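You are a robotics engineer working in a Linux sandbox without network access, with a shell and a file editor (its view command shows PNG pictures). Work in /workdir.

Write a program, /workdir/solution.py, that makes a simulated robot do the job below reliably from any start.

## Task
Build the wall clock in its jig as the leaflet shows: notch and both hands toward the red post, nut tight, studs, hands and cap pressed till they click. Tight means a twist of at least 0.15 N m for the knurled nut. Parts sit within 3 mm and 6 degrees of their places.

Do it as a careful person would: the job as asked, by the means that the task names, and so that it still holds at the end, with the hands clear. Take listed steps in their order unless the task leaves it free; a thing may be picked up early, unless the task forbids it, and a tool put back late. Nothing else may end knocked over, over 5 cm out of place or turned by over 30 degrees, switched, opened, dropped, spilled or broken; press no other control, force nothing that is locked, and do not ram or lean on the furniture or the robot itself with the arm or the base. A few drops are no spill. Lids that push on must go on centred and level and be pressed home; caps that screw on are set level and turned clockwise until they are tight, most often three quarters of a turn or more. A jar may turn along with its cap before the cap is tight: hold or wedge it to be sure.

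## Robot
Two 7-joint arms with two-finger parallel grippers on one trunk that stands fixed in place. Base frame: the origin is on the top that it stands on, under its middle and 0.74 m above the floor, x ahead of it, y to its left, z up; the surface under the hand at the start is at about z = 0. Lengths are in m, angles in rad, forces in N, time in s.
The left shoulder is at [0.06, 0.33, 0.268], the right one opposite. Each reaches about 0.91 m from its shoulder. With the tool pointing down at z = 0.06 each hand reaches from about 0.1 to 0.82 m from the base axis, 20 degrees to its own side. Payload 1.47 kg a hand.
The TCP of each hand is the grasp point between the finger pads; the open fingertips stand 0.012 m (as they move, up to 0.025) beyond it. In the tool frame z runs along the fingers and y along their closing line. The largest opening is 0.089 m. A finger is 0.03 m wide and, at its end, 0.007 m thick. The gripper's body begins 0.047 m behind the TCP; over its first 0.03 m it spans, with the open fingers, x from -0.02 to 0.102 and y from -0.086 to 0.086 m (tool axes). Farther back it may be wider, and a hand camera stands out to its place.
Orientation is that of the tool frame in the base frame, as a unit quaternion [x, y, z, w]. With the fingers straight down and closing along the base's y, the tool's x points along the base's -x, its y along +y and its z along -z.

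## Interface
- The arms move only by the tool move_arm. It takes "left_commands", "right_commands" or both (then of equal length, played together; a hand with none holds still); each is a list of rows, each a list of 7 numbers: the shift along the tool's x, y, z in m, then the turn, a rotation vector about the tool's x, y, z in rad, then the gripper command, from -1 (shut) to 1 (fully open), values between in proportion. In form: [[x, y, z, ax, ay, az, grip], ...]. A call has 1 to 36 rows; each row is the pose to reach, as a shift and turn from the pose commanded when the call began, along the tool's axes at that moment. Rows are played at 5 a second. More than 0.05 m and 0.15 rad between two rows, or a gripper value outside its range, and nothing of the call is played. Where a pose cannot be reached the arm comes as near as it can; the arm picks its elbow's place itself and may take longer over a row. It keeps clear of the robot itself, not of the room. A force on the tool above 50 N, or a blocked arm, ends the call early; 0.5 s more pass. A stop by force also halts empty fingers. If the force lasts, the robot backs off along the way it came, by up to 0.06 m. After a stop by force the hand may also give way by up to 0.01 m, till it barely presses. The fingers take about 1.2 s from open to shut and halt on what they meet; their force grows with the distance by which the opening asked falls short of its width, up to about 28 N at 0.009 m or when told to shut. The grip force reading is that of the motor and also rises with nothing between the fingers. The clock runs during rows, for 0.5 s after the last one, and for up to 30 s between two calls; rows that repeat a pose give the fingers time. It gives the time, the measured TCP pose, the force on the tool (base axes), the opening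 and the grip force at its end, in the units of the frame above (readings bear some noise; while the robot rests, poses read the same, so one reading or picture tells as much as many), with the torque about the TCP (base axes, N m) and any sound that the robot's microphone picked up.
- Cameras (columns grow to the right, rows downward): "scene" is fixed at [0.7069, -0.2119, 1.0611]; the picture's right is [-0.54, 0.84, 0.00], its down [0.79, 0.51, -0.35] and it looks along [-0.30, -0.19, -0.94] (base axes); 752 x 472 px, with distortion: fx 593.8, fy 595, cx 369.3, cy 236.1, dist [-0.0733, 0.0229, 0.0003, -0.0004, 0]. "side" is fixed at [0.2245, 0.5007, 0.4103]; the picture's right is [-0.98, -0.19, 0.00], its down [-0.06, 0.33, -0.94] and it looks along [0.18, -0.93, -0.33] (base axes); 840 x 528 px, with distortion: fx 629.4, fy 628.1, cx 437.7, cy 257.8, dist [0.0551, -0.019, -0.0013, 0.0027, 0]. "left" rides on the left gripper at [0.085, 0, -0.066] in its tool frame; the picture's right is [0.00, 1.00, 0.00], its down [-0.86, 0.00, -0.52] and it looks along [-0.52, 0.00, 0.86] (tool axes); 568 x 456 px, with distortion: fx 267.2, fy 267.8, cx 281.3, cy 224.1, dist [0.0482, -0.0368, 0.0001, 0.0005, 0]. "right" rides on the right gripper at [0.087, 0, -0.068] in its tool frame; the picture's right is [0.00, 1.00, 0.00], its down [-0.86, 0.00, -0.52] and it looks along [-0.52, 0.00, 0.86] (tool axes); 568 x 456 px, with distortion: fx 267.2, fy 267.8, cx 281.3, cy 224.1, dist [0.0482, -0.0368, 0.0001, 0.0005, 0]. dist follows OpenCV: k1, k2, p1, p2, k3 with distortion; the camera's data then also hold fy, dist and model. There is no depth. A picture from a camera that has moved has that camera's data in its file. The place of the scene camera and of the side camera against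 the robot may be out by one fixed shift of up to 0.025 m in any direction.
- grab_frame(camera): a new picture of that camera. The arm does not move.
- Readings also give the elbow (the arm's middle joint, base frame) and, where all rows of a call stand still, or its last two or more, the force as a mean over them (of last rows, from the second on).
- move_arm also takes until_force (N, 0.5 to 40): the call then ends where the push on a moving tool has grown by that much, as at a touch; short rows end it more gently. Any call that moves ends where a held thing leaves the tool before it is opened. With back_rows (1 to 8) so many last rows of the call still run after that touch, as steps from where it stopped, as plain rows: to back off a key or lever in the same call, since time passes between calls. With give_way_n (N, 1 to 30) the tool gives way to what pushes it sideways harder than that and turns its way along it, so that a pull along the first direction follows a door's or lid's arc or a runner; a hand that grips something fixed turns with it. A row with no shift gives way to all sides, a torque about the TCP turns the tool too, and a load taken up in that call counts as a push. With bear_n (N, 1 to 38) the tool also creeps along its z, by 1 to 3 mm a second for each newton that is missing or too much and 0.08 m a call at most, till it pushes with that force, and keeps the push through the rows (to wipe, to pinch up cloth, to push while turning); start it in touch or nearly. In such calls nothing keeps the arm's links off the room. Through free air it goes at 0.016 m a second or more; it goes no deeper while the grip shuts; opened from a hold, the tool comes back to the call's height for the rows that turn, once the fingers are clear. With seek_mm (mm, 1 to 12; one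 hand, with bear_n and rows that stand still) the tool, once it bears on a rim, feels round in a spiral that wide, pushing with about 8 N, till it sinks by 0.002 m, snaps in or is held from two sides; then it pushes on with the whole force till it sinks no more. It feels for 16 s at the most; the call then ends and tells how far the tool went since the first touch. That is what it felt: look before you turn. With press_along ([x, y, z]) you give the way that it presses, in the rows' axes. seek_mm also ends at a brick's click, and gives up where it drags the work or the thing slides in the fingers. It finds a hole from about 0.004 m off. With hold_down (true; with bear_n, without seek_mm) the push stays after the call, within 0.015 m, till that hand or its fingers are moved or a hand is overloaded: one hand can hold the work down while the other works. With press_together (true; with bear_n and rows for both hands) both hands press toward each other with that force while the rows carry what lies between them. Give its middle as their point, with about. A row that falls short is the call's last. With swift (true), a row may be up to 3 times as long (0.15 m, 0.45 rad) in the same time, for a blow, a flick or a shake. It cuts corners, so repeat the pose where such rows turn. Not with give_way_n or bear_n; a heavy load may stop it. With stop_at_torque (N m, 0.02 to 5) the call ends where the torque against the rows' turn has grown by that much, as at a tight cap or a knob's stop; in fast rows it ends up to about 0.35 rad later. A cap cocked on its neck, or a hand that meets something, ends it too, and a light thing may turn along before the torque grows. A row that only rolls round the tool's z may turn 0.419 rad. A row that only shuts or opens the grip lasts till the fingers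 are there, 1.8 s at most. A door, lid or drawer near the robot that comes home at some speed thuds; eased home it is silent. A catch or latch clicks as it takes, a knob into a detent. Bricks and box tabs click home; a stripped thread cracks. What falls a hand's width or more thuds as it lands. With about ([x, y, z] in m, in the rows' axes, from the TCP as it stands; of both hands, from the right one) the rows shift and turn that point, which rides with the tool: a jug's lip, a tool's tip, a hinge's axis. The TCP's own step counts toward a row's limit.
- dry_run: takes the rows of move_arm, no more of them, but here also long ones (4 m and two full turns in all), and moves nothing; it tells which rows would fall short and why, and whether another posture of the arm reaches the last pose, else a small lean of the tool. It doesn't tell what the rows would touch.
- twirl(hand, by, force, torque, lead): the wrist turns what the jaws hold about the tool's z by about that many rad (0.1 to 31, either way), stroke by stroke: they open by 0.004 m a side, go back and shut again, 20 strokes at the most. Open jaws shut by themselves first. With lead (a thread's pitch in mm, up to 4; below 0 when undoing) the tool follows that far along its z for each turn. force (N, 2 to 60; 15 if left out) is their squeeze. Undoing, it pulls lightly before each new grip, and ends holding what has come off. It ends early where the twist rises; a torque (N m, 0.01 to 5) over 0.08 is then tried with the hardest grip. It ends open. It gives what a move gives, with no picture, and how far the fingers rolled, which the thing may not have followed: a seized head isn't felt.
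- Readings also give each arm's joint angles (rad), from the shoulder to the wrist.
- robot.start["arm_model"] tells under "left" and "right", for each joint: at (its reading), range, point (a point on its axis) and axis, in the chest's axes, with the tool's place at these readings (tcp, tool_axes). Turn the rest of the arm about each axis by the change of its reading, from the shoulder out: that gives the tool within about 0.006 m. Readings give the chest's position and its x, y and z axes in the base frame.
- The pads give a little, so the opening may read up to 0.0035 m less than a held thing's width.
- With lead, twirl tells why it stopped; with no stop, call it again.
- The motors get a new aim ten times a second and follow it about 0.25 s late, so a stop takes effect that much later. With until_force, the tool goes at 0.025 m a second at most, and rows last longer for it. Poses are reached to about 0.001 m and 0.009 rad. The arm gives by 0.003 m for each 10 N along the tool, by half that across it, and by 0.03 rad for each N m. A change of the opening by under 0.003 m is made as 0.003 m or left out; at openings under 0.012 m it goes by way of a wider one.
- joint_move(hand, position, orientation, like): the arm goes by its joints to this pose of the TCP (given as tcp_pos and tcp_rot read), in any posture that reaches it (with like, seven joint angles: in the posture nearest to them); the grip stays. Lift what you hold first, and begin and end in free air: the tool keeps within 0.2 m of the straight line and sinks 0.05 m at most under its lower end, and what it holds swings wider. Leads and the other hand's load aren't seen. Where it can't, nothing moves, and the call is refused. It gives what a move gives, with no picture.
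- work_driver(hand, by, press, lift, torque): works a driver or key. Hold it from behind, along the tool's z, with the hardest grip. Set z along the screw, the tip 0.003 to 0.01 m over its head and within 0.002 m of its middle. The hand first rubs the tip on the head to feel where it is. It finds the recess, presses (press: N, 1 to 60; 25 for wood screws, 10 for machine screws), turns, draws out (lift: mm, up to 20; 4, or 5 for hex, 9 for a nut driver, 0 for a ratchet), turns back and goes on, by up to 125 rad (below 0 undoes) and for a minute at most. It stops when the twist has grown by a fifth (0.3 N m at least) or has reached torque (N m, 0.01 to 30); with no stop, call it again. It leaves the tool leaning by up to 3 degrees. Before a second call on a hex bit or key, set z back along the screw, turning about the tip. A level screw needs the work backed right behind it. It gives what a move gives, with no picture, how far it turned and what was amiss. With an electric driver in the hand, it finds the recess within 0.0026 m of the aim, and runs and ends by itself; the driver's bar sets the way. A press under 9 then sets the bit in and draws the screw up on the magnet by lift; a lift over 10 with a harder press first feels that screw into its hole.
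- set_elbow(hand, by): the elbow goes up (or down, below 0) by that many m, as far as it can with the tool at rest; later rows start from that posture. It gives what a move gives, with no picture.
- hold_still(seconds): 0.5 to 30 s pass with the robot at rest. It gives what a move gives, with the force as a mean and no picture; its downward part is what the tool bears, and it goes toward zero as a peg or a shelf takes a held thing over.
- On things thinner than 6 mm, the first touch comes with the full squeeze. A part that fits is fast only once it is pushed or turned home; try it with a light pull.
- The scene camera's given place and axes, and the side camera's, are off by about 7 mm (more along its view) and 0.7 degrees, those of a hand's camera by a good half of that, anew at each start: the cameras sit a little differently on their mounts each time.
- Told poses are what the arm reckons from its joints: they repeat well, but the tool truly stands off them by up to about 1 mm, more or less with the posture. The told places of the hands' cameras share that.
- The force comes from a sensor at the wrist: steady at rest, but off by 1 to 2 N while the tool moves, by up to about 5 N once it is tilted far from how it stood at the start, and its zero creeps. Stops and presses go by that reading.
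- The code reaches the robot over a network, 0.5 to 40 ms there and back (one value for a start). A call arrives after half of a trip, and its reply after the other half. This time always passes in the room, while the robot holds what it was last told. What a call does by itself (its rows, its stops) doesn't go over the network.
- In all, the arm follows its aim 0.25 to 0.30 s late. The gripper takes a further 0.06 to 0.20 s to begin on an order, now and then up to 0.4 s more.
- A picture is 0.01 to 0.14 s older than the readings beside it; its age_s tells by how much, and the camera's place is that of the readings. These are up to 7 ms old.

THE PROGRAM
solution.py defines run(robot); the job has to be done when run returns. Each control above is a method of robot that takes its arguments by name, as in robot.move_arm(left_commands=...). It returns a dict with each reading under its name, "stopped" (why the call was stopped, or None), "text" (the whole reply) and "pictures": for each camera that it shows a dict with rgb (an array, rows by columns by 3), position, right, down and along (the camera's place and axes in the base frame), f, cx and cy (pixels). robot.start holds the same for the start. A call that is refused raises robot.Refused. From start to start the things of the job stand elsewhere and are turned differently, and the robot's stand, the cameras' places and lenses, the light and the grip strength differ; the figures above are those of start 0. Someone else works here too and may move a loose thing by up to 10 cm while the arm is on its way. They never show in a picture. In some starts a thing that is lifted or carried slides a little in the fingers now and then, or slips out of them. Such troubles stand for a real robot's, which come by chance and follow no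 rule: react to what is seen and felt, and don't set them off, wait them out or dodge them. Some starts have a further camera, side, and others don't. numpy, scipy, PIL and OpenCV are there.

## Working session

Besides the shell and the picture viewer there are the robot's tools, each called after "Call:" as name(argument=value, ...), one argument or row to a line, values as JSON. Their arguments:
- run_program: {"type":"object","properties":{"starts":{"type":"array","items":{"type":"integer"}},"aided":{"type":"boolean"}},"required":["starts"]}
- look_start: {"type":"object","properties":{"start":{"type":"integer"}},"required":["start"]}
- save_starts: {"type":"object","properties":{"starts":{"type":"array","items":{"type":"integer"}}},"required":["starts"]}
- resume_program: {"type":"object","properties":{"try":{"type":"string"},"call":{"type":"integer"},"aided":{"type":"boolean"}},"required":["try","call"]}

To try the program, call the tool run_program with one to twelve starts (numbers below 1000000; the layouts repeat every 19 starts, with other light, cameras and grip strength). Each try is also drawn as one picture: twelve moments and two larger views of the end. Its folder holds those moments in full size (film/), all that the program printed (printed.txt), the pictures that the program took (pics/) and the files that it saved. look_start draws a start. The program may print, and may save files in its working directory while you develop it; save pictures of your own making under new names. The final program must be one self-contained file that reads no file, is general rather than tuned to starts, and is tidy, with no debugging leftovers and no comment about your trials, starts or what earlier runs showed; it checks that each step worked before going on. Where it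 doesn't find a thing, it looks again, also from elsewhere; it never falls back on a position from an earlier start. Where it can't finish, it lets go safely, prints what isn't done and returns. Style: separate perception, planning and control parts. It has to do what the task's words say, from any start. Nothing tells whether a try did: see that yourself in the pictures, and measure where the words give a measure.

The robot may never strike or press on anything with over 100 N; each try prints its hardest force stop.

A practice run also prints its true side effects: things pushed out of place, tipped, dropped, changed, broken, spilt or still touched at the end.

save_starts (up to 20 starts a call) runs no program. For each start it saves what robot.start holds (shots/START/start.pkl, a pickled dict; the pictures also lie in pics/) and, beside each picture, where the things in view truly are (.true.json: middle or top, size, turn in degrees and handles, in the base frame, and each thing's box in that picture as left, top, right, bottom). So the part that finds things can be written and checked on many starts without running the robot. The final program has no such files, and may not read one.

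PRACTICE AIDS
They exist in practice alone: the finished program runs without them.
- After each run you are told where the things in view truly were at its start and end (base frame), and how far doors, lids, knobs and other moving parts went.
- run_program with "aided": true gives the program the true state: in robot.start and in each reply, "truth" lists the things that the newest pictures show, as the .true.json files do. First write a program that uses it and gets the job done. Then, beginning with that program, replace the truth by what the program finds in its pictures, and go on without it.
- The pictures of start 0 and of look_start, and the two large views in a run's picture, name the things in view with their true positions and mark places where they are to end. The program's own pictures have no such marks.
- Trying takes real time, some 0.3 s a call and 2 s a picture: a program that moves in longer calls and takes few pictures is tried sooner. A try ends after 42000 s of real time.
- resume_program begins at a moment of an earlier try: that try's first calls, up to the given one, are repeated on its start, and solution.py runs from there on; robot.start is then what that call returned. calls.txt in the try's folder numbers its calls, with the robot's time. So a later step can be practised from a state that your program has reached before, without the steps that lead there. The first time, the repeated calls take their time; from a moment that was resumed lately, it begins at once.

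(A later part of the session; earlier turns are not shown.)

```bash
cd /workdir && cat src/34_grasps.py | sed -n 1,220p
```

```text
# ----------------------------------------------------------------------------------------------------------------------
# Grasps
# ----------------------------------------------------------------------------------------------------------------------

TIP = fingertip(0.015)
ALL_ROUND = np.arange(12) * np.pi / 6
PAD_END = TIP - 0.002
STUD_OFFSET = -0.0115  # a stud is held at the pads' edge, so that its pin stands clear of the fingers


@dataclass
class Grasp:
    tool: np.ndarray
    width: float  # of the part between the pads
    gap: float = 0.011  # by how much more the jaws are open before they shut
    cost: float = 0.0
    spare: float = 0.001  # the fingertips feel for what the part lies on and stay this far off it; None if they don't
    from_above: bool = False  # whether the hand comes straight down rather than along its fingers

    @property
    def way(self):
        return -Z if self.from_above else self.tool[:3, 2]

    def back(self, distance):
        return shifted(self.tool, -distance * self.way)

    def chain(self):
        """Above the part, and at the part with enough lift for the clearance from its support not to count."""
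        return [self.back(0.025), shifted(self.tool, 0.0025 * Z)]

    def likeness(self, other):
        """1 if the fingers stand as in the other grasp; near 0 if they are elsewhere or turned by half a radian."""
        step = inverse(self.tool) @ other.tool
        return np.exp((abs(step[1, 1]) + step[2, 2] - 2) / 0.04 - (np.linalg.norm(step[:3, 3]) / 0.02) ** 2)

    def following(self, old, new):
        """The grasp after its part has turned out to lie at the new pose rather than the old one."""
        tool = turned(self.tool, old[:3, 3], turn_of(new @ inverse(old)) * Z)
        return replace(self, tool=shifted(tool, (new - old)[:3, 3] * (1, 1, 0)))


def fingers_at(point, yaw, lean=0.0, offset=0.0):
    """The tool pose that has a point between the fingertips, `offset` from their middle toward the camera."""
    return hand_down(point, yaw, lean) @ make_pose((-offset, 0, -TIP))


def lowest_corner(tool):
    return place(tool, [(-FINGER_HALF_WIDTH, 0, TIP), (FINGER_HALF_WIDTH, 0, TIP)])[:, 2].min()


def squared(held):
    """The pose of a part in the tool frame once the pads have centred it and turned its flanks to themselves."""
    axis = held[:3, 2]
    if abs(axis[1]) > 0.7:
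        return held
    return shifted(turned(held, held[:3, 3], np.cross(axis, unit(axis * (1, 0, 1)))), -held[1, 3] * Y)


def distinct(grasps, count, step):
    """The best grasps that differ by about this step in how the hand is turned."""
    chosen = {}
    for grasp in sorted(grasps, key=lambda grasp: grasp.cost):
        chosen.setdefault(tuple(np.round(grasp.tool[:3, ::2] / step).flat), grasp)
    return list(chosen.values())[:count]


def part_grasps(part, pose, solids, awkward=False):
    """The grasps of a flat part, however it lies, that bring the pads far enough down its edges.

    The pads end short of the fingertips, so on a bare surface only the corners of far-leaning fingers get a hold.
    For a part in an `awkward` place, more turns, offsets and openings of the hand are tried."""
    solids = [solid for solid in solids if solid.distance(pose[:3, 3]) < 0.2]
    if part is not HANGER:
        solids += part_solids(part, pose)[1:]
    slants = [(0.0, 0.0), (-0.2, -0.009), (0.2, 0.009), (-0.6, -0.013), (0.6, 0.013), (-1.15, -0.0214)]
    slants += [(0.0, -0.011), (0.0, 0.011), (-0.9, -0.0165)] * awkward
    turns = np.arange(24) * np.pi / 12 if awkward else ALL_ROUND
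    if part is HANGER or (part.blade and not awkward):
        turns = ALL_ROUND[::6]
    tilted_washer = not part.blade and abs(pose[2, 2]) < 0.9999
    along = np.arctan2(pose[1, 2], pose[0, 2]) if tilted_washer else np.arctan2(-pose[0, 1], pose[1, 1])
    sinks = np.linspace(0, max(part.height / 2 - part.tips, 0.0025), 9)
    skew_cost = (2 if pose[2, 2] > 0 else 12) * bool(part.blade)  # rolled about its blade, a hand ends up on its side
    width, grasps = 2 * part.radius, []
    for gap in (0.012, 0.005)[:1 + awkward]:
        balls = np.r_[gripper_balls(width + gap), gripper_balls(width)[:56]]
        for (rank, x), turn, (lean, offset) in itertools.product(enumerate(part.grips), turns, slants):
            edge = place(pose, x * X + np.linspace(0, part.height, 21)[:, None] * Z)
            tool = fingers_at(edge[10], along + turn, lean, offset)
            tool = shifted(tool, (edge[10, 2] - lowest_corner(tool)) * Z)
            centres = place(tool, balls[:, :3]) - np.r_[-0.02, -0.01, sinks][:, None, None] * Z
            free = int(np.cumprod((distance_to(solids, centres) - balls[:, 3]).min(1) > -0.0005).sum()) - 2
            if free <= 0:
                continue
            tool, grounded = shifted(tool, -sinks[free - 1] * Z), free < len(sinks)
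            across, upward, ahead = place(inverse(tool), edge).T
            hold = part.height * np.mean((np.abs(across) < FINGER_HALF_WIDTH) & (ahead < PAD_END))
            if hold > 0.0006:
                cost = (2.2 * abs(lean) ** 0.5 + 1500 * max(0.0018 - hold, 0) + 0.5 * grounded + 0.2 * rank
                        + 30 * abs(offset) * (lean == 0) + 1.0 * (gap < 0.01)
                        + skew_cost * abs(np.sin(turn)) + 3 * abs(upward[-1] - upward[0]) / part.height)
                grasps.append(Grasp(tool, width, gap, cost, 0.0 if grounded else None, True))
    return distinct(grasps, 70, 0.4) if awkward else distinct(grasps, 14, 0.1)


def blade_grasps(part, pose, solids):
    """The grasps of a clock hand at the widest part of its blade; they serve to get it out of a tight spot."""
    x, half_width = part.blade[-2]
    return part_grasps(replace(part, radius=half_width, height=0.002, tips=-0.002, grips=(x,)), pose, solids, True)


def mounting_grasps(item, level):
    """The grasps in which a loose part can be mounted; there are none if it lies the wrong way."""
    foot = item.centre * (1, 1, 0) + (level + 0.001) * Z
    if item.body is STUD_BODY:
        along = np.arctan2(item.axis[1], item.axis[0])
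        tools = [fingers_at(foot, along, 0, STUD_OFFSET)] if abs(item.axis[2]) < 0.15 else []
    else:
        tools = [fingers_at(foot + 0.001 * Z, yaw) for yaw in ALL_ROUND] if item.axis[2] > 0.98 else []
    return [Grasp(tool, item.body.width) for tool in tools]


def regrasp(body, pose):
    """A grasp in which a loose part could be mounted once it has been let go at this pose and has come to rest."""
    axis = pose[:3, 2] * (1, 1, 0) + 1e-6 * X if body is STUD_BODY else Z
    return mounting_grasps(Item(body, axis_pose(body, place(pose, body.middle), axis)), 0.004)[0]


def bites(item):
    """The ways for the jaws to shut on a loose part: yaws, turns away from them, line of touch, width and cost."""
    body, along = item.body, np.arctan2(item.axis[1], item.axis[0])
    flank = place(item.pose, np.linspace(0, body.height, 21)[:, None] * Z)
    if abs(item.axis[2]) > 0.97:
        yield [0.0], np.arange(48) * np.pi / 24, flank, body.width, np.zeros(48)
    else:
        turns = np.array([0, -0.2, 0.2, -0.4, 0.4] if body is STUD_BODY else [0.0])
        yield [along, along + np.pi], turns, flank, body.width, 2 * np.abs(turns)
    if body is STUD_BODY and abs(item.axis[2]) < 0.15:
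        ends = place(item.pose, (body.height - STUD_PIN) / 2 * Z) + np.linspace(-0.002, 0.002, 9)[:, None] * Z
        yield [along - np.pi / 2, along + np.pi / 2], np.zeros(1), ends, body.height + STUD_PIN, np.full(1, 0.8)


def shifting_grasps(item, level, gap, solids):
    """The best grasps of any kind, the jaws open by `gap` more than the part is wide, that keep the gripper clear."""
    solids = [solid for solid in solids if solid.distance(item.centre) < 0.3]
    best_offset = STUD_OFFSET if item.body is STUD_BODY and abs(item.axis[2]) > 0.97 else 0.0
    leans = np.outer((0.3, 0.6, 0.85, 1.05), (-1, 1)).ravel().tolist() + [0.0]
    offsets = np.outer((0.006, 0.0105, 0.013), (-1, 1)).ravel().tolist() + [0.0]
    grasps = []
    for yaws, turns, touch, width, turn_costs in bites(item):
        middle, balls = touch.mean(0), gripper_balls(width + gap)
        spins = np.array([turned(np.eye(4), middle, turn * Z) for turn in turns])
        for yaw, lean, offset, lift in itertools.product(yaws, leans, offsets, (0.001, 0.003, 0.005)):
            tool = fingers_at(middle, yaw, lean, offset)
            tool = tool @ make_pose(Z * (lowest_corner(tool) - level - lift) / np.cos(lean))
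            x, _, z = place(inverse(tool), touch).T
            on_pads = (np.abs(x) < FINGER_HALF_WIDTH - 0.002) & (z < PAD_END)
            hold = np.linalg.norm(touch[-1] - touch[0]) * np.mean(on_pads)
            if hold > 0.0035:
                tools = spins @ tool
                centres = np.einsum("nab,mb->nma", tools[:, :3, :3], balls[:, :3]) + tools[:, None, :3, 3] + 0.0025 * Z
                clearances = (distance_to(solids, centres) - balls[:, 3]).min(1)
                costs = (0.8 * abs(lean) + 25 * abs(offset - best_offset) + 150 * max(0.007 - hold, 0) + turn_costs
                         + 500 * np.maximum(0.0035 - clearances, 0) + 0.0075 / gap)
                grasps += [Grasp(tools[index], width, gap, costs[index]) for index in np.flatnonzero(clearances > 0.0002)]
    return distinct(grasps, 60, 0.4)


def escapes(thing, pose, solids):
    """The best shifts by which a part could slide toward more room without running into anything or rolling."""
    corners, shares = place(pose, thing.corners), np.linspace(0, 1, 8)[1:, None, None]
    rolls = isinstance(thing, Body) and abs(pose[2, 2]) < 0.7
    shifts = [length * heading(yaw) for length in (0.03, 0.06) for yaw in np.arange(48) * np.pi / 24]
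    shifts = [shift for shift in shifts if distance_to(solids, corners + 0.003 * Z + shares * shift).min() > -0.001
              and not (rolls and abs(np.cross(shift, pose[:3, 2])[2]) > 0.006)]
    above = pose[:3, 3] + np.outer((0.02, 0.06), Z)
    return sorted(shifts, key=lambda shift: -distance_to(solids, above + shift).sum())[:10]


def drags(thing, pose, solids):
    """Ways to draw a part along under a corner of the shut fingers: (cost, tool pose, shift), the best first."""
    solids = [solid for solid in solids if solid.distance(pose[:3, 3]) < 0.35]
    corners, balls, shifts, ways = place(pose, thing.corners), gripper_balls(0.0), escapes(thing, pose, solids), []

    def clearance(tool, shift):
        return (distance_to(solids, place(tool, balls[:, :3]) + np.linspace(0.002 * Z, 0.002 * Z + shift, 7)[:, None]) - balls[:, 3]).min()

    for x in [0.0] + [x for x, _ in thing.blade[-2:-1]]:
        point = place(pose, (x, 0, 0.001 if x else thing.height / 2))
        point[2] = corners[np.linalg.norm(corners - point, axis=1) < 0.014, 2].max()
        for yaw, lean, side in itertools.product(np.arange(24) * np.pi / 12, (0.3, 0.6, 0.9, 1.15), (-1, 1)):
            tool = fingers_at(point, yaw, side * lean, side * FINGER_HALF_WIDTH)
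            if clearance(tool, 0.02 * Z) > 0.001:
                rooms = [clearance(tool, shift) for shift in shifts]
                ways += [(0.2 * rank + lean + 500 * max(0.003 - room, 0), tool, shifts[rank]) for rank, room in enumerate(rooms) if room > 0.001][:1]
    return sorted(ways, key=lambda way: way[0])[:60]


def setting_down(thing, held):
    """The best two ways (cost, tool pose) to set a part down at the origin so that it comes to rest rightly."""
    options = []
    for lean in np.arange(-23, 17) * 0.05:
        tool = hand_down(np.zeros(3), 0.0, lean)
        tool = shifted(tool, -place(tool @ held, thing.middle))
        underside, tilt = thing.underside(tool @ held), np.arccos(np.clip((tool @ held)[2, 2], -1, 1))
        floor = min(underside, lowest_corner(tool))
        if thing is STUD_BODY:
            tilt = max(abs(np.pi / 2 - tilt) - 0.45 * (abs(held[2, 2]) > 0.8), 0)
        elif thing not in (CAP_BODY, HOUR, MINUTE):
            tilt = min(tilt, np.pi - tilt)
        options.append((6 * tilt + 150 * (underside - floor) + 0.1 * abs(lean), shifted(tool, -floor * Z)))
    return sorted(options, key=lambda option: option[0])[:2]


def righting_costs(grasps, thing, pose):
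    """For each grasp of a part that lies at the pose, how hard it would be to set it down the right way."""
    return np.array([setting_down(thing, squared(inverse(grasp.tool) @ pose))[0][0] for grasp in grasps])


@dataclass
```

```bash
cd /workdir && sed -n 43,345p src/50_job.py
```

```text
class Job:
    """The steps of the leaflet. Each raises Trouble if it has not worked, and may then be tried again."""

    HOVER = SHAFT_TIP + 0.022  # height of a part's underside while it is lined up with the shaft
    TIGHT = 0.22  # N m
    ATTEMPTS = 11

    def __init__(self, robot):
        self.robot = robot
        self.arm = self.bench = self.rig = self.scout = None
        self.due = None  # the part that is on its way to the shaft
        self.pinch = self.on_stand = None  # how the face was taken, and how it lay then
        self.entry = None  # the hole into which the level hand has last set a stud
        self.faults = []

    def steps(self):
        return [("finding the jig and the parts", self.get_bearings),
                ("making room", self.make_room),
                ("measuring the shaft", lambda: self.scout.sight_shaft(MOVEMENT_TOP + 0.003)),
                ("the hanger", lambda: self.mount_flat(HANGER)),
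                ("the rubber washer", lambda: self.mount_flat(RUBBER)),
                ("the clock face", self.mount_face),
                ("the brass washer", lambda: self.mount_flat(BRASS)),
                ("putting the nut on", lambda: self.lay_on(NUT)),
                ("tightening the nut", self.tighten_nut),
                *[(f"hour stud {number}", partial(self.mount_stud, number)) for number in range(1, 5)],
                ("the hour hand", lambda: self.mount_hand(HOUR)),
                ("the minute hand", lambda: self.mount_hand(MINUTE)),
                ("the cap", self.mount_cap)]

    # Preparing

    def get_bearings(self):
        """Finds the jig, picks the arm that works, calibrates its camera and finds the other things."""
        if self.arm is None:
            arms = {side: Arm(self.robot, side) for side in ("left", "right")}
            self.bench = bench = Bench(find_jig(arms, self.robot.start["pictures"]))
            self.arm, idle = sorted(arms.values(), key=lambda arm: np.linalg.norm(arm.kinematics.shoulder - bench.jig[:3, 3]))
            self.rig = Rig(self.arm, bench)
            self.scout = Scout(self.rig)
            _watch_over(self)  #DBG
            park(idle, self.arm, bench)
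            self.arm.set_opening(0.03)
        self.scout.take_stock(self.scout.calibrate())

    def make_room(self):
        """Moves the loose parts away that the hand would run into, or that the mounted face would cover."""
        bench = self.bench
        pinch = self.choose_pinch()
        passes = [(tool, Pinch.OPENING) for tool in pinch.chain(bench.face, bench.face_seat)]
        passes += [(grasp.tool, grasp.width + grasp.gap) for part, pose in bench.waiting.items()
                   for grasp in part_grasps(part, pose, bench.things(part))[:2]]
        bench.reserve(passes)
        tries = {}
        for _ in range(30):
            items = [item for item in bench.loose if bench.in_the_way(item) and tries.get(item, 0) < 6]
            if not items:
                return
            item = min(items, key=lambda item: tries.get(item, 0))
            tries[item] = tries.get(item, 0) + 1
            try:
                if self.still_there(item) and bench.in_the_way(item):
                    self.lay_aside(item)
            except Trouble:
                log('TROUBLE making room')  #DBG
                self.recover()

    def choose_pinch(self):
        """The best way to take the face to the jig. If there is none, the face is first turned on its stand."""
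        rig, bench = self.rig, self.bench

        def rate(chains):
            return rig.rate(chains, 0.002, Pinch.OPENING, bench.room() + bench.things(bench.face) + bench.other_arm)[0]

        pinches = [Pinch(angle, side) for angle in np.radians(np.arange(20, 341, 5)) for side in (1, -1)]
        reachable = np.isfinite(rate([pinch.ending(bench.face_seat) for pinch in pinches]))
        pinches = [pinches[index] for index in np.flatnonzero(reachable)]
        for _ in range(4):
            self.scout.measure_face()
            chains = [pinch.chain(bench.face, bench.face_seat) for pinch in pinches]
            costs = rate(chains)
            if np.isfinite(costs).any():
                costs += [2.0 * bench.crowding(chain, Pinch.OPENING) for chain in chains]
                log('pinch', np.degrees(pinches[np.argmin(costs)].angle), pinches[np.argmin(costs)].side, np.sort(costs)[:5])  #DBG
                return pinches[np.argmin(costs)]
            turns = np.radians([20, -20, 30, -30, 40, -40, 55, -55, 75, -75, 110, -110, 150, -150])
            counts = np.array([np.isfinite(rate([pinch.chain(bench.face @ flat_pose(0, 0, turn), bench.face_seat)
                                                 for pinch in pinches])).sum() for turn in turns])
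            log('turn', counts)  #DBG
            if not counts.any():
                break
            self.turn_face([np.clip(turns[index], -1, 1) for index in np.argsort(np.abs(turns) - counts) if counts[index]])
        raise Trouble("the arm cannot take the face by its rim")

    def turn_face(self, angles):
        """Turns the face on its stand, with a finger in its notch, by one of these angles, earlier ones first."""
        arm, face = self.arm, self.bench.face
        arm.set_opening(0.05)
        ways = list(itertools.product(angles, (1, -1), (0, np.pi), (0.0, 0.3, -0.3)))
        chains = [[notch_hook(face, share * angle, height, *way) for share, height in ((0, 0.02), (0.5, 0.007), (1, 0.007))]
                  for angle, *way in ways]
        bias = np.array([0.3 * angles.index(angle) + 8 * abs(lean) for angle, _, _, lean in ways])
        angle, *way = ways[self.rig.reach(chains, "the notch of the face", margin=0.002, bias=bias)]
        arm.move(notch_hook(face, 0, 0.004, *way), until_force=5)
        if arm.move(notch_hook(face, 0, -0.007, *way), stride=0.002, until_force=3):
            arm.play([notch_hook(face, share * angle, -0.007, *way) for share in np.linspace(0, 1, 18)[1:]])
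        arm.shift(0.035 * Z)

    # Loose parts

    def still_there(self, item):
        """Measures a loose part; if it has gone, finds it again and tells that it had."""
        if self.scout.confirm(item):
            return True
        self.scout.look_for(item.body, item.centre)
        return False

    def take_item(self, item, grasps, margin, bias=0.0):
        """Takes a loose part in the best of the grasps and tells whether the arm could reach any."""
        rig, bench = self.rig, self.bench
        approached = rig.approach(grasps, item, margin, bias)
        if approached is None:
            return False
        index, views = approached
        pose, mismatch = relocate_item(views, item, rig.screens() + bench.neighbours(item)) or (item.pose, 0.0)
        log('relocate', mm((pose - item.pose)[:3, 3]), np.degrees(turn_of(pose @ inverse(item.pose))), mismatch)  #DBG
        _tell(rig, item.body, pose)  #DBG
        if mismatch > 1.5 * MISMATCH_LIMIT:
            raise Trouble(f"the {item.body.name} has moved")
        try:
            rig.take(grasps[index].following(item.pose, pose), item.body, pose)
        finally:
            if rig.has_taken:
                bench.loose.remove(item)
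        return True

    def lay_aside(self, item):
        """Puts a loose part down at an open spot, in the way in which it has to be taken to be mounted."""
        bench = self.bench
        solids = bench.obstacles(item) + self.arm.planner.no_hand_zone
        grasps = [grasp for gap in (0.008, 0.004, 0.002) for grasp in shifting_grasps(item, bench.level_under(item), gap, solids)]
        if self.take_item(item, grasps, 0.0, 0.6 * righting_costs(grasps, item.body, item.pose)):
            self.put_away()
        else:
            item.pose = self.rig.drag(item.body, item.pose, item)

    def put_away(self):
        """Sets what the hand holds down at an open spot, turned toward the way in which it can be mounted."""
        rig, bench, thing, held = self.rig, self.bench, self.rig.load.thing, self.rig.load.held
        rig.rise(0.06)
        spots = bench.free_spots(rig.load_pose[:3, 3], self.arm.kinematics.shoulder)[:40:4]
        ways = setting_down(thing, held)
        options = [(flat_pose(*spot[:2], yaw) @ tool, rank + 0.1 * order) for order, spot in enumerate(spots) for yaw in ALL_ROUND[::2]
                   for rank, (_, tool) in enumerate(ways)]
        tools, bias = map(np.array, zip(*options))
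        if isinstance(thing, Body):
            later = rig.rate([regrasp(thing, tool @ held).chain() for tool in tools], 0.0, thing.width + 0.011)[0]
            bench.loose.append(Item(thing, rig.set_down(tools, bias=np.minimum(later, 12) + bias)))
        else:
            pose = rig.set_down(tools, bias=bias)
            rig.rise(0.06)
            self.scout.look_for(thing, pose[:3, 3])

    def fetch(self, body):
        """Gets a loose part into the hand, in a grasp in which it can be mounted."""
        bench = self.bench
        for _ in range(5):
            if not any(item.body is body for item in bench.loose):
                self.scout.look_for(body)
            item = max((item for item in bench.loose if item.body is body), key=bench.readiness)
            item.attempts += 1
            if not self.still_there(item):
                continue
            if self.take_item(item, mounting_grasps(item, bench.level_under(item)), 0.002):
                self.rig.rise(0.06)
                return
            self.lay_aside(item)
        raise Trouble(f"no {body.name} could be taken")

    # Parts that go on the shaft

    def take_part(self, part):
        """Gets a flat part into the hand, and tells whether it can be mounted in that grasp."""
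        rig, bench = self.rig, self.bench
        if part not in bench.waiting:
            self.scout.look_for(part)
        guess = bench.waiting[part]
        astray = bool(np.abs(guess - bench.board @ flat_pose(*part.slot, RIDGE_TOP))[:3, 3].max() > 0.003)
        grasps = part_grasps(part, guess, bench.obstacles(part), astray)
        later = np.array([min(rig.rate(self.shaft_chains(part, inverse(grasp.tool) @ guess)[::3], 0.0, grasp.width)[0]) for grasp in grasps])
        if astray and part in (HOUR, MINUTE):
            grasps += [replace(grasp, cost=grasp.cost + 10) for grasp in blade_grasps(part, guess, bench.obstacles(part))]
            later = np.pad(later, (0, len(grasps) - len(later)), constant_values=np.inf)
        costs = np.minimum(later, 20 + righting_costs(grasps, part, guess) if astray else np.inf)
        approached = None if astray and len(rig.misses) > 2 else rig.approach(grasps, part, -0.001, costs)
        if approached is None:
            if astray:
                rig.dropped = part, bench.waiting.pop(part)[:3, 3]
                rig.drag(part, guess)
            raise Trouble(f"the fingers cannot get at the {part.name}")
        index, views = approached
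        spreads = (0.003, 0.003, 0.001, 1e-6, 1e-6, 0.04 if part.blade else 1e-6)
        pose, support = fit_outline(views, part_outline(part, guess[2, 2] < 0), guess, (), spreads, 7)
        log('part', part.name, mm(place(inverse(guess), pose[:3, 3])), np.degrees(yaw_of(inverse(guess) @ pose)), support, 'lean', np.degrees(np.arccos(-grasps[index].tool[2, 2])), 'cost', grasps[index].cost, later[index])  #DBG
        _tell(rig, part, pose)  #DBG
        if support < (0.4 if astray else 0.5):
            rig.rise(guess[2, 3] + 0.08)
            self.scout.track(part)
            raise Trouble(f"the {part.name} has moved")
        if bench.dial is None:
            self.scout.align_scene_camera()
        try:
            rig.take(grasps[index].following(guess, pose), part, pose, squeeze=0.0185 if part is RUBBER else 0.0)
        finally:
            if rig.has_taken:
                del bench.waiting[part]
        rig.rise(max(0.07, guess[2, 3] + 0.045))
        return np.isfinite(later[index])

    def shaft_chains(self, part, held):
        """The ways for the tool to bring a part, held like this, down over the shaft."""
        return [[self.bench.shaft @ flat_pose(0, 0, turn, z) @ inverse(held) for z in (self.HOVER, SHAFT_TIP + 0.008)]
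                for turn in ([0.0] if part.blade else ALL_ROUND)]

    def thread(self, part):
        """Lowers the part in the hand over the shaft, and gives the wrist's reading from before it touched."""
        rig, bench = self.rig, self.bench
        turn = ALL_ROUND[rig.reach(self.shaft_chains(part, rig.load.held), "the shaft", margin=0.002)]
        rig.check_load(look=part is RUBBER)
        if part in (HOUR, MINUTE):
            self.scout.sight_held_hand()
        search = HoleSearch(shaft_barriers(part.hole, part.seat), (0.0005, 0.0005, 0.0), 0.0012 if part is CAP else 0.0025)
        self.arm.wait(0.5)
        unloaded = self.arm.wrench
        rig.insert(bench.shaft @ flat_pose(0, 0, turn, part.seat), search, SHAFT_TIP + 0.003, doubt=0.0013 * (part is not HANGER))
        return unloaded

    def aim_hand(self, part):
        """Turns the clock hand that the fingers hold or bear on straight, by sight, and tells whether it is."""
        rig, arm, seat = self.rig, self.arm, self.bench.seat(part)
        hub = seat[:3, 3] + 0.001 * Z if rig.load is None else rig.load_pose[:3, 3]
        for _ in range(4):
            skew, cover = locate_blade(rig.view(), shifted(seat, hub - seat[:3, 3]), part)
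            log('in hand', part.name, [0, 0, float(np.degrees(skew))], cover, 'aim', rig.load is None)  #DBG
            _tell(rig, part, seat)  #DBG
            if cover < BLADE_COVER or abs(skew) < np.radians(1.2):
                return cover >= BLADE_COVER
            arm.move(turned(arm.aim, hub, -skew * Z), swing=0.04, rest=1)
        return False

    def lay_on(self, part):
        """Brings a part onto the shaft, unless it is there already."""
        self.due = part
        if part not in self.bench.stack:
            if part in BODIES:
                self.fetch(BODIES[part])
            elif not self.take_part(part):
                self.put_away()
                raise Trouble(f"the {part.name} had to be turned first")
            unloaded = self.thread(part)
            if part in (HOUR, MINUTE) and not self.has_clicked and self.aim_hand(part):
                self.arm.press(unloaded, 0.001)
                self.arm.touch(-0.004 * Z)
            self.rig.release(0.012 if part is NUT else 0.006)
            self.bench.stack.append(part)

    def check_on_shaft(self, part):
        """Makes sure by sight that a part lies on its seat, and tells by how much it is turned there."""
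        for _ in range(3):
            self.rig.rise(SHAFT_TIP + 0.015)
            error, support = self.scout.measure_seated(part)
            if support < 0.3 or np.linalg.norm(error[:2, 3]) > 0.006:
                if self.has_clicked:
                    return 0.0
                self.write_off(part)
            if place(error, -0.02 * X)[2] < 0.006 or part not in (HANGER, RUBBER, BRASS):
                return yaw_of(error) + 0.4 * error[2, 1]  # the hanger's edge rides up on the rib to which it is turned
            self.push_down(part, yaw_of(error))
        raise Trouble(f"the {part.name} is stuck on the thread")

    def push_down(self, part, turn):
        """Pushes a part that hangs cocked on the thread down to its seat, with a finger on either side of the shaft."""
        arm, seat = self.arm, self.bench.seat(part)
        top = seat[:3, 3] + (part.height + 0.003) * Z
        tools = [fingers_at(top, yaw_of(seat) + turn + yaw) for yaw in (0, np.pi)]
        arm.set_opening(0.012)
        tool = tools[self.rig.reach([[shifted(tool, 0.055 * Z)] for tool in tools], f"the {part.name}")]
        arm.settle(shifted(tool, 0.043 * Z), 0.005 * Z, 0.0004)
        for force in (4, 7, 10):
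            arm.touch((tool - arm.aim)[2, 3] * Z, force, 0.0015)
            log('push', force, mm((arm.pose - tool)[:3, 3]))  #DBG
            if 'peek' in _LOG: _LOG['peek']('push')  #DBG
            if arm.pose[2, 3] < tool[2, 3] + 0.004:
                return
        arm.seek()
        log('push seek', mm((arm.pose - tool)[:3, 3]))  #DBG

    def write_off(self, part):
        """A part that is not on the shaft after all has to be searched for."""
        self.bench.stack.remove(part)
        self.rig.dropped = BODIES.get(part, part), self.bench.shaft[:3, 3]
        raise Trouble(f"the {part.name} does not lie on its seat")
```

```bash
cd /workdir && sed -n 595,685p src/50_job.py; cat src/32_bench.py
```

```text
        arm.shift(way)
        rig.check_load()
        self.set_stud(target, shifted(pose, way - 0.001 * Z), 0.0004)

    # The whole

    def retrieve(self, thing, point):
        """Finds what has been lost at a point; a part that was lost over the shaft may have fallen into place."""
        bench, part = self.bench, self.due
        if thing is BODIES.get(part, part) and np.linalg.norm((point - bench.shaft[:3, 3])[:2]) < 0.015:
            if part is FACE:
                bench.seat_face()
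                return
            error, support = self.scout.measure_seated(part)
            if support > 0.55 and np.linalg.norm(error[:2, 3]) < 0.006 and error[2, 3] > -0.0012:
                bench.stack.append(part)
                return
        if isinstance(thing, Body):
            self.scout.missing.append(thing)
        if thing is not FACE:
            self.scout.look_for(thing, point)

    def empty_hand(self):
        """Sets down what the hand holds: a flat part goes back to where it lay if it can, the rest to an open spot."""
        rig = self.rig
        for attempt in range(4):
            rig.rise(SHAFT_TIP + 0.025)
            if rig.load is None:
                return
            thing = rig.load.thing
            with suppress(Trouble):
                if thing is FACE:
                    rig.set_down([rig.load.origin])
                elif isinstance(thing, Body) or attempt > 0:
                    self.put_away()
                else:
                    self.bench.waiting[thing] = rig.set_down([rig.load.origin])
        if rig.load is not None:
            raise Trouble(f"the {rig.load.thing.name} could not be set down")

    def recover(self):
        """After a step has failed: puts down what the hand holds, lifts it clear and finds what has been dropped."""
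        rig = self.rig
        self.empty_hand()
        if rig.dropped is not None:
            (thing, point), rig.dropped = rig.dropped, None
            log('DROPPED', thing.name, 'at', mm(place(inverse(self.bench.jig), point)))  #DBG
            self.arm.wait(2); self.arm.set_opening(0.03); rig.look_twice(point * (1, 1, 0) + 0.04 * Z, 0.24, (1.35, 1.1)); _tell(rig, thing, make_pose(point))  #DBG
            self.retrieve(thing, point)

    def stand_clear(self):
        """Leaves the hand empty and well above the clock."""
        with suppress(Trouble, self.robot.Refused):
            self.empty_hand()
        if self.rig.load is not None:
            self.rig.let_go()
        self.rig.rise(0.2)

    def persist(self, step):
        """Tries a step until it works. If it never does, tells what went wrong last."""
        reason = None
        for _ in range(self.ATTEMPTS):
            try:
                if reason is not None and self.rig is not None:
                    self.recover()
                step()
                return None
            except Exception as trouble:  # whatever went wrong, the hand has to let go safely
                log('TROUBLE', trouble, '' if isinstance(trouble, Trouble) else traceback.format_exc())  #DBG
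                if _LOG.get('strict'): raise  #DBG
                reason = str(trouble)
        return reason

    def build(self):
        """Does the steps in turn, and tells what is not done."""
        steps = self.steps()
        for number, (name, step) in enumerate(steps):
            if not _LOG.get('from', 0) <= number <= _LOG.get('to', 99): continue  #DBG
            _save(self, number, name)  #DBG
            reason = self.persist(step)
            if reason is not None:
                self.faults += [f"{name}: {reason}"] + [later for later, _ in steps[number + 1:]]
                break
        if self.rig is not None:
            self.stand_clear()
        return self.faults


def run(robot):
    for shortfall in Job(robot).build():
        print("Not done:", shortfall)
def viewpoint(target, distance, azimuth, elevation):
    """The tool pose from which the hand camera sees a target, well clear of the fingers in the picture."""
    tool = hand_down(np.zeros(3), azimuth, np.pi / 2 - elevation - CAMERA_SLANT + 0.21)
    eye = target + distance * (heading(azimuth) * np.cos(elevation) + Z * np.sin(elevation))
    return shifted(tool, eye - place(tool, CAMERA_PLACE))


def other_sides(view, target):
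    """Azimuths from which a target looks clearly different than it does in a view."""
    away = view.eye - target
    return np.arctan2(away[1], away[0]) + np.array([1.0, -1.0, 1.5, -1.5, 2.1, -2.1])


def gripper_solids(tools, opening):
    """The spheres of the gripper, at these poses, that come near the bench top."""
    balls = gripper_balls(opening)
    return [Ball(centre, radius) for tool in tools for centre, radius in zip(place(tool, balls[:, :3]), balls[:, 3])
            if centre[2] - radius < 0.04]


def leaflet_solid(leaflet, spare=0.0):
    length = LEAFLET_TOP * np.hypot(1, LEAFLET_SLOPE)
    return Box.spanning(leaflet @ make_pose(turn=np.arctan(LEAFLET_SLOPE) * Y),
                        (-0.003, -LEAFLET_HALF_WIDTH - 0.005 - spare, 0), (0.2, LEAFLET_HALF_WIDTH + 0.005 + spare, length + 0.01))


class Bench:
    """What is known of the things on the bench. The work area is laid out in the jig's frame."""

    AREA_LOW, AREA_HIGH = (-0.31, -0.58), (0.31, 0.4)
    OUTSKIRTS = [((0.23, -0.62), (0.48, 0.4)), ((-0.33, -0.9), (0.48, -0.52))]  # where a dropped part may roll to

    def __init__(self, jig):
        self.jig = self.shaft = jig
        self.board = self.leaflet = self.stand = None
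        self.face = None  # while it lies on its stand
        self.dial = None  # the face once it is in the jig
        self.stack = []  # the parts that are on the shaft
        self.studs = []  # the holes that have a stud in them
        self.waiting = {}  # poses of the parts that came on the board
        self.loose = []
        self.reserved = []  # space that loose parts have to stay out of
        self.other_arm = []
        self.surprises = []  # where the arm has met something that is not on the map

    @property
    def face_seat(self):
        """The pose of the face's underside with its hole on the shaft and its notch round the red post.

        The shaft gives a little and the post does not, so the face keeps toward the side where the notch has room."""
        middle = (self.shaft[:3, 3] + place(self.jig, -0.001 * X)) / 2
        toward = place(self.jig, (*RED_POST, 0)) - middle
        return flat_pose(*middle[:2], np.arctan2(toward[1], toward[0]), FACE.seat)

    def seat_face(self):
        """Enters the face as lying in the jig."""
        self.face, self.reserved, self.dial = None, [], shifted(self.face_seat, FACE_THICKNESS * Z)

    def place_board(self, board):
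        """Enters the parts board; if it has been entered before, what lies on it has moved along."""
        if self.board is None:
            self.waiting = {part: board @ flat_pose(*part.slot, RIDGE_TOP) for part in BOARD_PARTS}
        else:
            shift = board @ inverse(self.board)
            self.waiting = {part: shift @ pose if self.on_board(pose[:3, 3]) else pose for part, pose in self.waiting.items()}
            for item in self.loose:
                item.pose = shift @ item.pose if self.on_board(item.centre) else item.pose
        self.board = board

    def on_board(self, point):
        below = point * (1, 1, 0) + BOARD_TOP / 2 * Z
        return point[2] > BOARD_TOP - 0.002 and board_solids(self.board)[0].distance(below) < 0

    def hole(self, index, turn=0.0):
        """The pose of a stud in a hole; its x points outward, and then turned by `turn`."""
        return self.dial @ make_pose(STUD_HOLES[index]) @ flat_pose(0, 0, index * np.pi / 2 + turn)

    @property
    def open_holes(self):
        return [index for index in range(len(STUD_HOLES)) if index not in self.studs]

    def seat(self, part):
        return shifted(self.shaft, part.seat * Z)

    @property
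    def fittings(self):
        """The solids of what has been mounted above the face."""
        solids = [solid for part in self.stack if part.seat > FACE.seat for solid in part_solids(part, self.seat(part))]
        top = FACE.seat + FACE_THICKNESS + STUD_BODY.height + 0.001
        return solids + [Column(self.hole(index)[:2, 3], STUD_BODY.width / 2, FACE.seat, top) for index in self.studs]

    def room(self):
        """The bench top, the robot's trunk, and the space round the work area, which is taken to be occupied."""
        return [Box.spanning(np.eye(4), (-2, -2, -1), (2, 2, 0)),
                Box.spanning(make_pose(0.11 * Z, -POLE_LEAN * Y), (-0.024, -0.024, 0), (0.024, 0.024, 1)),
                Column(np.zeros(2), 0.052, 0, 0.085),
                Box.spanning(np.eye(4), (-0.13, -0.032, 0.08), (0.072, 0.032, 0.112)),
                Box.spanning(np.eye(4), (-0.5, -0.15, 0.7), (-0.03, 0.15, 2)),
                Box.spanning(self.jig, (0.46, -2, 0), (1, 2, 2)), Box.spanning(self.jig, (-1, -2, 0), (1, -1.17, 2)),
                Box.spanning(self.jig, (-0.1, 0.42, 0), (1, 2, 0.06)), Box.spanning(self.jig, (-0.12, 0.58, 0), (1, 2, 0.3))]

    def things(self, but=None):
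        """The things of the job, apart from the loose parts."""
        solids = jig_solids(self.jig) + self.fittings
        solids += [solid for part, pose in self.waiting.items() if part is not but for solid in part_solids(part, pose)]
        if self.board is not None and self.board is not but:
            solids += board_solids(self.board)
        if self.leaflet is not None and self.leaflet is not but:
            solids.append(leaflet_solid(self.leaflet))
        if self.stand is not None:
            solids.append(Column(self.stand, STAND_RADIUS, 0, STAND_TOP + 0.006 * (self.face is None)))
        for face in (self.face, self.dial):
            if face is not None and face is not but:
                solids.append(Column(face[:2, 3], FACE_RADIUS, face[2, 3] - FACE_THICKNESS, face[2, 3]))
        return solids

    def obstacles(self, but=None, spare=0.0):
        """All that the arm has to keep clear of, with this much room to spare at the leaflet."""
        solids = self.room() + self.things(but) + self.other_arm + self.surprises
        solids += [item.ball for item in self.loose if item is not but]
        if self.leaflet is None:
            solids.append(leaflet_solid(self.jig @ flat_pose(0.12, 0), 0.15))
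        elif spare:
            solids.append(leaflet_solid(self.leaflet @ flat_pose(-spare, 0), spare))
        if self.board is None or self.stand is None:
            solids.append(Box.spanning(self.jig, (*self.AREA_LOW, 0), (*self.AREA_HIGH, 0.05)))
        return solids

    def level(self, points, under_face=False):
        """The height of the surface on which a loose part would lie at these points."""
        points = np.asarray(points, float)
        level = np.zeros(points.shape[:-1])
        for solid in jig_solids(self.jig)[:1] + (board_solids(self.board)[:1] if self.board is not None else []):
            inside = solid.distance(points * (1, 1, 0) + solid.pose[2, 3] * Z) < 0
            level = np.where(inside, 2 * solid.half[2], level)
        if self.dial is None or under_face:
            return level
        on_face = np.linalg.norm((points - self.dial[:3, 3])[..., :2], axis=-1) < FACE_RADIUS
        return np.where(on_face, self.dial[2, 3], level)

    def gap_under(self, part, pose):
        """How far a flat part at this pose is from anything that could bear it."""
        return distance_to(self.room()[:1] + self.things(self.leaflet), place(pose, part.corners)).min()

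    def resting(self, part, pose):
        """The measured pose of a flat part, made level if it nearly is, and brought down onto what bears it."""
        if pose[2, 2] > np.cos(0.06 if part.blade else 0.12):
            pose = flat_pose(*pose[:2, 3], yaw_of(pose), place(pose, part.middle)[2] - part.height / 2)
        return shifted(pose, -np.clip(self.gap_under(part, pose), -0.003, 0.003) * Z)

    def level_under(self, item):
        """The height of the surface that a loose part rests on; it may be higher than that under its middle."""
        points = item.centre + np.array([(0, 0, 0), *ring(0.004, 0)])
        levels = np.r_[self.level(points), self.level(points, under_face=True)]
        return float(levels[np.argmin(np.abs(levels - item.body.underside(item.pose)))])

    def way_out(self, tool, balls):
        """The level shift that brings the spheres of a tool out from under the face."""
        face, centres = self.face if self.dial is None else self.dial, place(tool, balls[:, :3])
        if face is None:
            return np.zeros(3)
        outward = (centres - face[:3, 3]) * (1, 1, 0)
        depths = (FACE_RADIUS + balls[:, 3] + 0.003 - np.linalg.norm(outward, axis=1)) * (centres[:, 2] < face[2, 3] - FACE_THICKNESS)
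        return unit(outward[np.argmax(depths)]) * max(depths.max(), 0)

    def neighbours(self, item):
        return [other.ball for other in self.loose if other is not item]

    def readiness(self, item):
        """Parts that lie on the face come first, then those that have been tried least and have most room."""
        room = float(distance_to(self.neighbours(item) + self.things(), item.centre))
        return (item.centre[2] > POST_TOP) * 2.5 - item.attempts + room

    def crowding(self, tools, opening):
        """How many loose parts the gripper would run into at these poses."""
        solids = gripper_solids(tools, opening)
        return sum(distance_to(solids, item.centre) < item.body.reach + 0.003 for item in self.loose)

    def reserve(self, passes):
        self.reserved = [ball for tool, opening in passes for ball in gripper_solids([tool], opening)]

    def surface(self, cell, low=AREA_LOW, high=AREA_HIGH, under_face=False):
        """A grid of points on the surfaces of a part of the work area."""
        steps = [np.arange(start, end, cell) for start, end in zip(low, high)]
        grid = place(self.jig, np.stack(np.meshgrid(*steps, [0.0], indexing="ij"), -1)[:, :, 0])
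        grid[..., 2] = self.level(grid, under_face)
        return grid

    def in_the_way(self, item):
        """Whether a loose part lies where the face would hinder its pick, or where the hand has to pass."""
        room = 0.17 if item.body is STUD_BODY else 0.135
        return (np.linalg.norm((item.centre - self.jig[:3, 3])[:2]) < room
                or distance_to(self.reserved, item.centre) < item.body.reach + 0.006)

    def free_spots(self, near, shoulder):
        """Open spots on the bench top, within easy reach, at which to put a loose part down; the nearest first."""
        spots = self.surface(0.02, (-0.24, -0.52), (0.3, 0.36)).reshape(-1, 3)
        solids = self.obstacles()[1:] + [Column(shoulder, 0.068, 0, 1)]
        reach = np.linalg.norm((spots - shoulder)[:, :2], axis=1)
        spots = spots[(distance_to(solids + self.reserved, spots + 0.008 * Z) > 0.042) & (distance_to(solids, spots + 0.17 * Z) > 0.11)
                      & (np.linalg.norm(spots - self.jig[:3, 3], axis=1) > 0.19) & (reach > 0.27) & (reach < 0.72)]
        return spots[np.argsort(np.linalg.norm(spots - near, axis=1))]
```

```bash
cd /workdir && cat src/10_models.py; ls runs/067_start272 | head -40; ls runs/067_start272/pics | tail -150 | head -60 | tr '\n' ' '
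```

```text
# ----------------------------------------------------------------------------------------------------------------------
# Dimensions. The jig's frame lies on the table under the shaft, with x toward the red post.
# ----------------------------------------------------------------------------------------------------------------------

PLATE_LOW, PLATE_HIGH = (-0.07, -0.07, 0.0), (0.115, 0.07, 0.01)
POSTS = [(x, y) for x in (-0.055, 0.055) for y in (-0.055, 0.055)]
POST_RADIUS, POST_TOP = 0.0059, 0.0663
RED_POST, RED_POST_RADIUS, RED_POST_TOP = (0.098, 0.0), 0.0039, 0.08
HOUSING_HALF, POCKET_HALF, HOUSING_TOP = 0.0358, 0.0288, 0.057
MOVEMENT_HALF, MOVEMENT_TOP = 0.028, 0.061
SHAFT_STEPS = [(0.004, 0.085), (0.0027, 0.093), (0.0018, 0.1), (0.0012, 0.105)]  # radius and top of each step
SHAFT_TIP = SHAFT_STEPS[-1][1]

BOARD_HALF, BOARD_TOP, RIDGE_TOP = (0.08, 0.125), 0.014, 0.022
BOARD_HOLES = [(-0.058, y) for y in (0.052, 0.0, -0.052, -0.104)]
RIDGES = [((0.052, y), 0.003) for y in (0.102, 0.058, -0.01, -0.052)]  # middle and half width; all are 0.036 long
RIDGES += [((-0.005, y), 0.005) for y in (0.1, 0.048)] + [((-0.005, y), 0.003) for y in (-0.063, -0.103)]

FACE_RADIUS, FACE_THICKNESS = 0.1, 0.006
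NOTCH_ROOT, NOTCH_HALF_WIDTH = 0.093, 0.005
STUD_HOLES = [0.08 * heading(quarter * np.pi / 2) for quarter in range(4)]
STAND_RADIUS, STAND_TOP = 0.045, 0.04

LEAFLET_HALF_WIDTH, LEAFLET_TOP, LEAFLET_SLOPE = 0.21, 0.265, 0.62  # its frame lies under its lower edge


@dataclass(frozen=True)
class Part:
    """A part that goes on the shaft. Its frame lies in its underside, at the hole, with x toward its long end."""
    name: str
    radius: float
    hole: float
    height: float
    seat: float  # height of its underside in the finished clock
    slot: tuple = None  # x, y and yaw on the parts board
    tips: float = 0.0  # how high above its underside the fingertips should stand
    blade: tuple = ()  # half of the outline of its long end
    grips: tuple = (0.0,)  # the places along its x where it can be taken, the best first

    @property
    def middle(self):
        return np.array([np.mean([x for x, _ in self.blade]) if self.blade else 0.0, 0.0, self.height / 2])

    @property
    def corners(self):
        hub = [self.radius * heading(angle) + z * Z for angle in np.arange(12) * np.pi / 6 for z in (0, self.height)]
        return np.array(hub + [(x, side * y, z) for x, y in self.blade for side in (-1, 1) for z in (0, 0.002)])

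    def underside(self, pose):
        return place(pose, self.corners)[:, 2].min()

    def margin(self, x, y):
        """About how far points in its plane lie outside its outline."""
        margin = np.hypot(x, y) - self.radius
        if not self.blade:
            return margin
        xs, ys = zip(*self.blade)
        return np.minimum(margin, np.max([np.abs(y) - np.interp(x, xs, ys), xs[0] - x, x - xs[-1]], 0))


HANGER = Part("hanger", 0.01, 0.0043, 0.002, 0.061, (-0.005, -0.062, -np.pi / 2), -0.002,
              ((-0.01, 0.004), (-0.004, 0.01), (0.046, 0.01), (0.052, 0.004)), (0.021, 0.032, 0.044, 0.008))
RUBBER = Part("rubber washer", 0.0105, 0.0044, 0.003, 0.063, (-0.005, 0.1, 0.0), -0.002)
BRASS = Part("brass washer", 0.01, 0.0043, 0.002, 0.072, (-0.005, 0.048, 0.0), -0.003)
NUT = Part("nut", 0.0125, 0.004, 0.009, 0.074)
HOUR = Part("hour hand", 0.007, 0.0026, 0.007, 0.086, (0.052, 0.09, -np.pi / 2), 0.001,
            ((-0.015, 0.0043), (0.004, 0.003), (0.036, 0.0055), (0.051, 0.0)))
MINUTE = Part("minute hand", 0.007, 0.00175, 0.007, 0.093, (0.052, -0.02, -np.pi / 2), 0.001,
              ((-0.015, 0.0043), (0.004, 0.003), (0.05, 0.004), (0.071, 0.0)))
CAP = Part("cap", 0.0065, 0.0015, 0.011, 0.1)
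FACE = Part("clock face", FACE_RADIUS, 0.0046, FACE_THICKNESS, 0.066)
BOARD_PARTS = (HANGER, RUBBER, BRASS, HOUR, MINUTE)
SKEW_LIMIT = np.radians(5.5)


@dataclass(frozen=True)
class Body:
    """A small turned part that lies about loose: convex pieces, each given as rings of radius and height."""
    name: str
    pieces: tuple
    blade = ()

    def rings(self, piece):
        angles = np.arange(24) * np.pi / 12
        return np.array([(radius * np.cos(angle), radius * np.sin(angle), z) for radius, z in piece for angle in angles])

    @property
    def corners(self):
        return np.concatenate([self.rings(piece) for piece in self.pieces])

    def underside(self, pose):
        return place(pose, self.corners)[:, 2].min()

    @property
    def width(self):
        return 2 * max(radius for radius, _ in self.pieces[0])

    @property
    def height(self):
        return max(z for _, z in self.pieces[0])

    @property
    def middle(self):
        return self.height / 2 * Z

    @property
    def reach(self):
        return max(np.hypot(radius, z - self.middle[2]) for piece in self.pieces for radius, z in piece)


STUD_PIN = 0.006
STUD_BODY = Body("stud", (((0.006, 0.0), (0.006, 0.0088), (0.0048, 0.01), (0.005, 0.0012)),
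                          ((0.0024, 0.0), (0.0024, -0.0046), (0.0013, -0.006))))
NUT_BODY = Body("nut", (((0.0125, 0.0), (0.0125, 0.009)),))
CAP_BODY = Body("cap", (((0.0065, 0.0), (0.0065, 0.009), (0.0045, 0.011), (0.005, 0.002)),))
BODIES = {NUT: NUT_BODY, CAP: CAP_BODY}


@dataclass(eq=False)
class Item:
    """A loose part and where it lies."""
    body: Body
    pose: np.ndarray
    attempts: int = 0

    @property
    def centre(self):
        return place(self.pose, self.body.middle)

    @property
    def axis(self):
        return self.pose[:3, 2]

    @property
    def ball(self):
        return Ball(self.centre, self.body.reach)


@dataclass
class Load:
    """What the hand holds: a Part or a Body, its pose in the tool frame, the opening, and where the tool took it."""
    thing: object
    held: np.ndarray
    width: float
    origin: np.ndarray

    def balls(self):
        """Spheres that fill it, in the tool frame."""
        thing = self.thing
        if isinstance(thing, Body):
            rows = [(0, 0, thing.height / 2, thing.height / 2)]
        elif thing.blade:
            rows = [(x, 0, 0.003, 0.004) for x in np.arange(thing.blade[0][0], thing.blade[-1][0], 0.008)]
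        else:
            rows = []
        rows = np.reshape(rows, (-1, 4))
        return np.c_[place(self.held, rows[:, :3]), rows[:, 3]]


CAMERA_PLACE, CAMERA_SLANT = (0.086, 0.0, -0.067), 0.543  # in the tool frame; it looks past the fingertips
POLE_LEAN = 0.255  # of the pole on the robot's trunk, backward
FULL_OPENING = 0.089
FINGER_HALF_WIDTH, FINGER_THICKNESS = 0.015, 0.007


def fingertip(opening):
    """How far the fingertips stand beyond the TCP."""
    return float(np.interp(opening, [0, 0.008, 0.025, 0.04, 0.06, 0.089], [0.0244, 0.025, 0.0252, 0.0241, 0.021, 0.0124]))


def gripper_balls(opening):
    """Spheres that fill the gripper, in the tool frame; those of the fingers come first."""
    tip, half = fingertip(opening), opening / 2
    rows = []
    for side, (back, radius) in itertools.product((-1, 1), ((0.003, 0.0035), (0.009, 0.0035), (0.018, 0.006),
                                                           (0.027, 0.006), (0.036, 0.006), (0.045, 0.008))):
        rows += [(x, side * (half + radius), tip - back, radius)
                 for x in np.linspace(-1, 1, 6 if radius < 0.005 else 4) * (FINGER_HALF_WIDTH - 0.85 * radius)]
    joint, knuckle = np.array([half + 0.01, tip - 0.055]), np.array([0.043 + 0.362 * opening, -0.043 - 0.36 * opening])
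    for side, x, share in itertools.product((-1, 1), (-0.006, 0.006), np.linspace(0, 1, 4)):
        y, z = joint + share * (knuckle - joint)
        rows.append((x, side * y, z, 0.01))
    rows += [(x, y, -0.063, 0.013) for x in (-0.01, 0.01) for y in (-0.036, -0.012, 0.012, 0.036)]
    rows += [(0, y, z, 0.028) for y in (-0.021, 0.021) for z in (-0.085, -0.11, -0.135)]
    rows += [(-0.043, y, z, 0.012) for y in (-0.007, 0.007) for z in (-0.093, -0.117)]
    rows += [(0.087, 0, -0.087, 0.023), (0.058, 0, -0.112, 0.012)]
    rows += [(0, 0, -0.17, 0.04), (0, 0, -0.215, 0.042), (0, 0, -0.262, 0.046)]
    return np.array(rows)


def jig_solids(jig):
    return [Box.spanning(jig, PLATE_LOW, PLATE_HIGH),
            Box.spanning(jig, (-HOUSING_HALF, -HOUSING_HALF, 0), (HOUSING_HALF, HOUSING_HALF, HOUSING_TOP)),
            Box.spanning(jig, (-MOVEMENT_HALF, -MOVEMENT_HALF, 0), (MOVEMENT_HALF, MOVEMENT_HALF, MOVEMENT_TOP)),
            Column(jig[:2, 3], 0.004, 0, SHAFT_TIP),
            Column(place(jig, (*RED_POST, 0)), RED_POST_RADIUS, 0, RED_POST_TOP),
            *[Column(place(jig, (*post, 0)), POST_RADIUS, 0, POST_TOP) for post in POSTS]]


def board_solids(board):
    return [Box.spanning(board, (-BOARD_HALF[0], -BOARD_HALF[1], 0), (*BOARD_HALF, BOARD_TOP)),
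            *[Box.spanning(board, (x - 0.018, y - half, 0), (x + 0.018, y + half, RIDGE_TOP)) for (x, y), half in RIDGES]]


def part_solids(part, pose):
    solids = [Column(pose[:2, 3], part.radius, pose[2, 3], pose[2, 3] + part.height)]
    if part.blade:
        xs, ys = zip(*part.blade)
        solids.append(Box.spanning(pose, (min(xs), -max(ys), 0), (max(xs), max(ys), 0.002)))
    return solids


0006_calibrate.pkl
0009_calibrate.pkl
0012_calibrate.pkl
0015_calibrate.pkl
0018_calibrate.pkl
0022_survey.pkl
0026_survey.pkl
0030_survey.pkl
0034_survey.pkl
0041_survey.pkl
0045_survey.pkl
0049_survey.pkl
0052_measure_face.pkl
0055_measure_face.pkl
0065_measure_face.pkl
0068_measure_face.pkl
0071_sight_shaft.pkl
0074_sight_shaft.pkl
0081_approach.pkl
0084_approach.pkl
0085_scene.pkl
0109_sight_shaft.pkl
0112_sight_shaft.pkl
0117_approach.pkl
0120_approach.pkl
0121_scene.pkl
0132_check_load.pkl
0146_sight_shaft.pkl
0149_sight_shaft.pkl
0152_measure_face.pkl
0155_measure_face.pkl
0156_scene.pkl
0168_heldface.pkl
0177_stopped.pkl
0180_heldface.pkl
0185_stopped.pkl
0188_heldface.pkl
0199_sees_face_seated.pkl
0202_sees_face_seated.pkl
0207_approach.pkl
666_left.json 666_left.png 673_left.json 673_left.png 676_left.json 676_left.png 681_left.json 681_left.png 684_left.json 684_left.png 686_left.json 686_left.png 691_left.json 691_left.png 694_left.json 694_left.png 697_left.json 697_left.png 701_left.json 701_left.png 704_left.json 704_left.png 710_left.json 710_left.png 713_left.json 713_left.png 719_left.json 719_left.png 724_left.json 724_left.png 727_left.json 727_left.png 744_left.json 744_left.png 747_left.json 747_left.png 752_left.json 752_left.png 755_left.json 755_left.png 764_left.json 764_left.png 772_left.json 772_left.png 786_left.json 786_left.png 803_left.json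 803_left.png 809_left.json 809_left.png 812_left.json 812_left.png 828_left.json 828_left.png 832_left.json 832_left.png 834_left.json 834_left.png 837_left.json 837_left.png 
```

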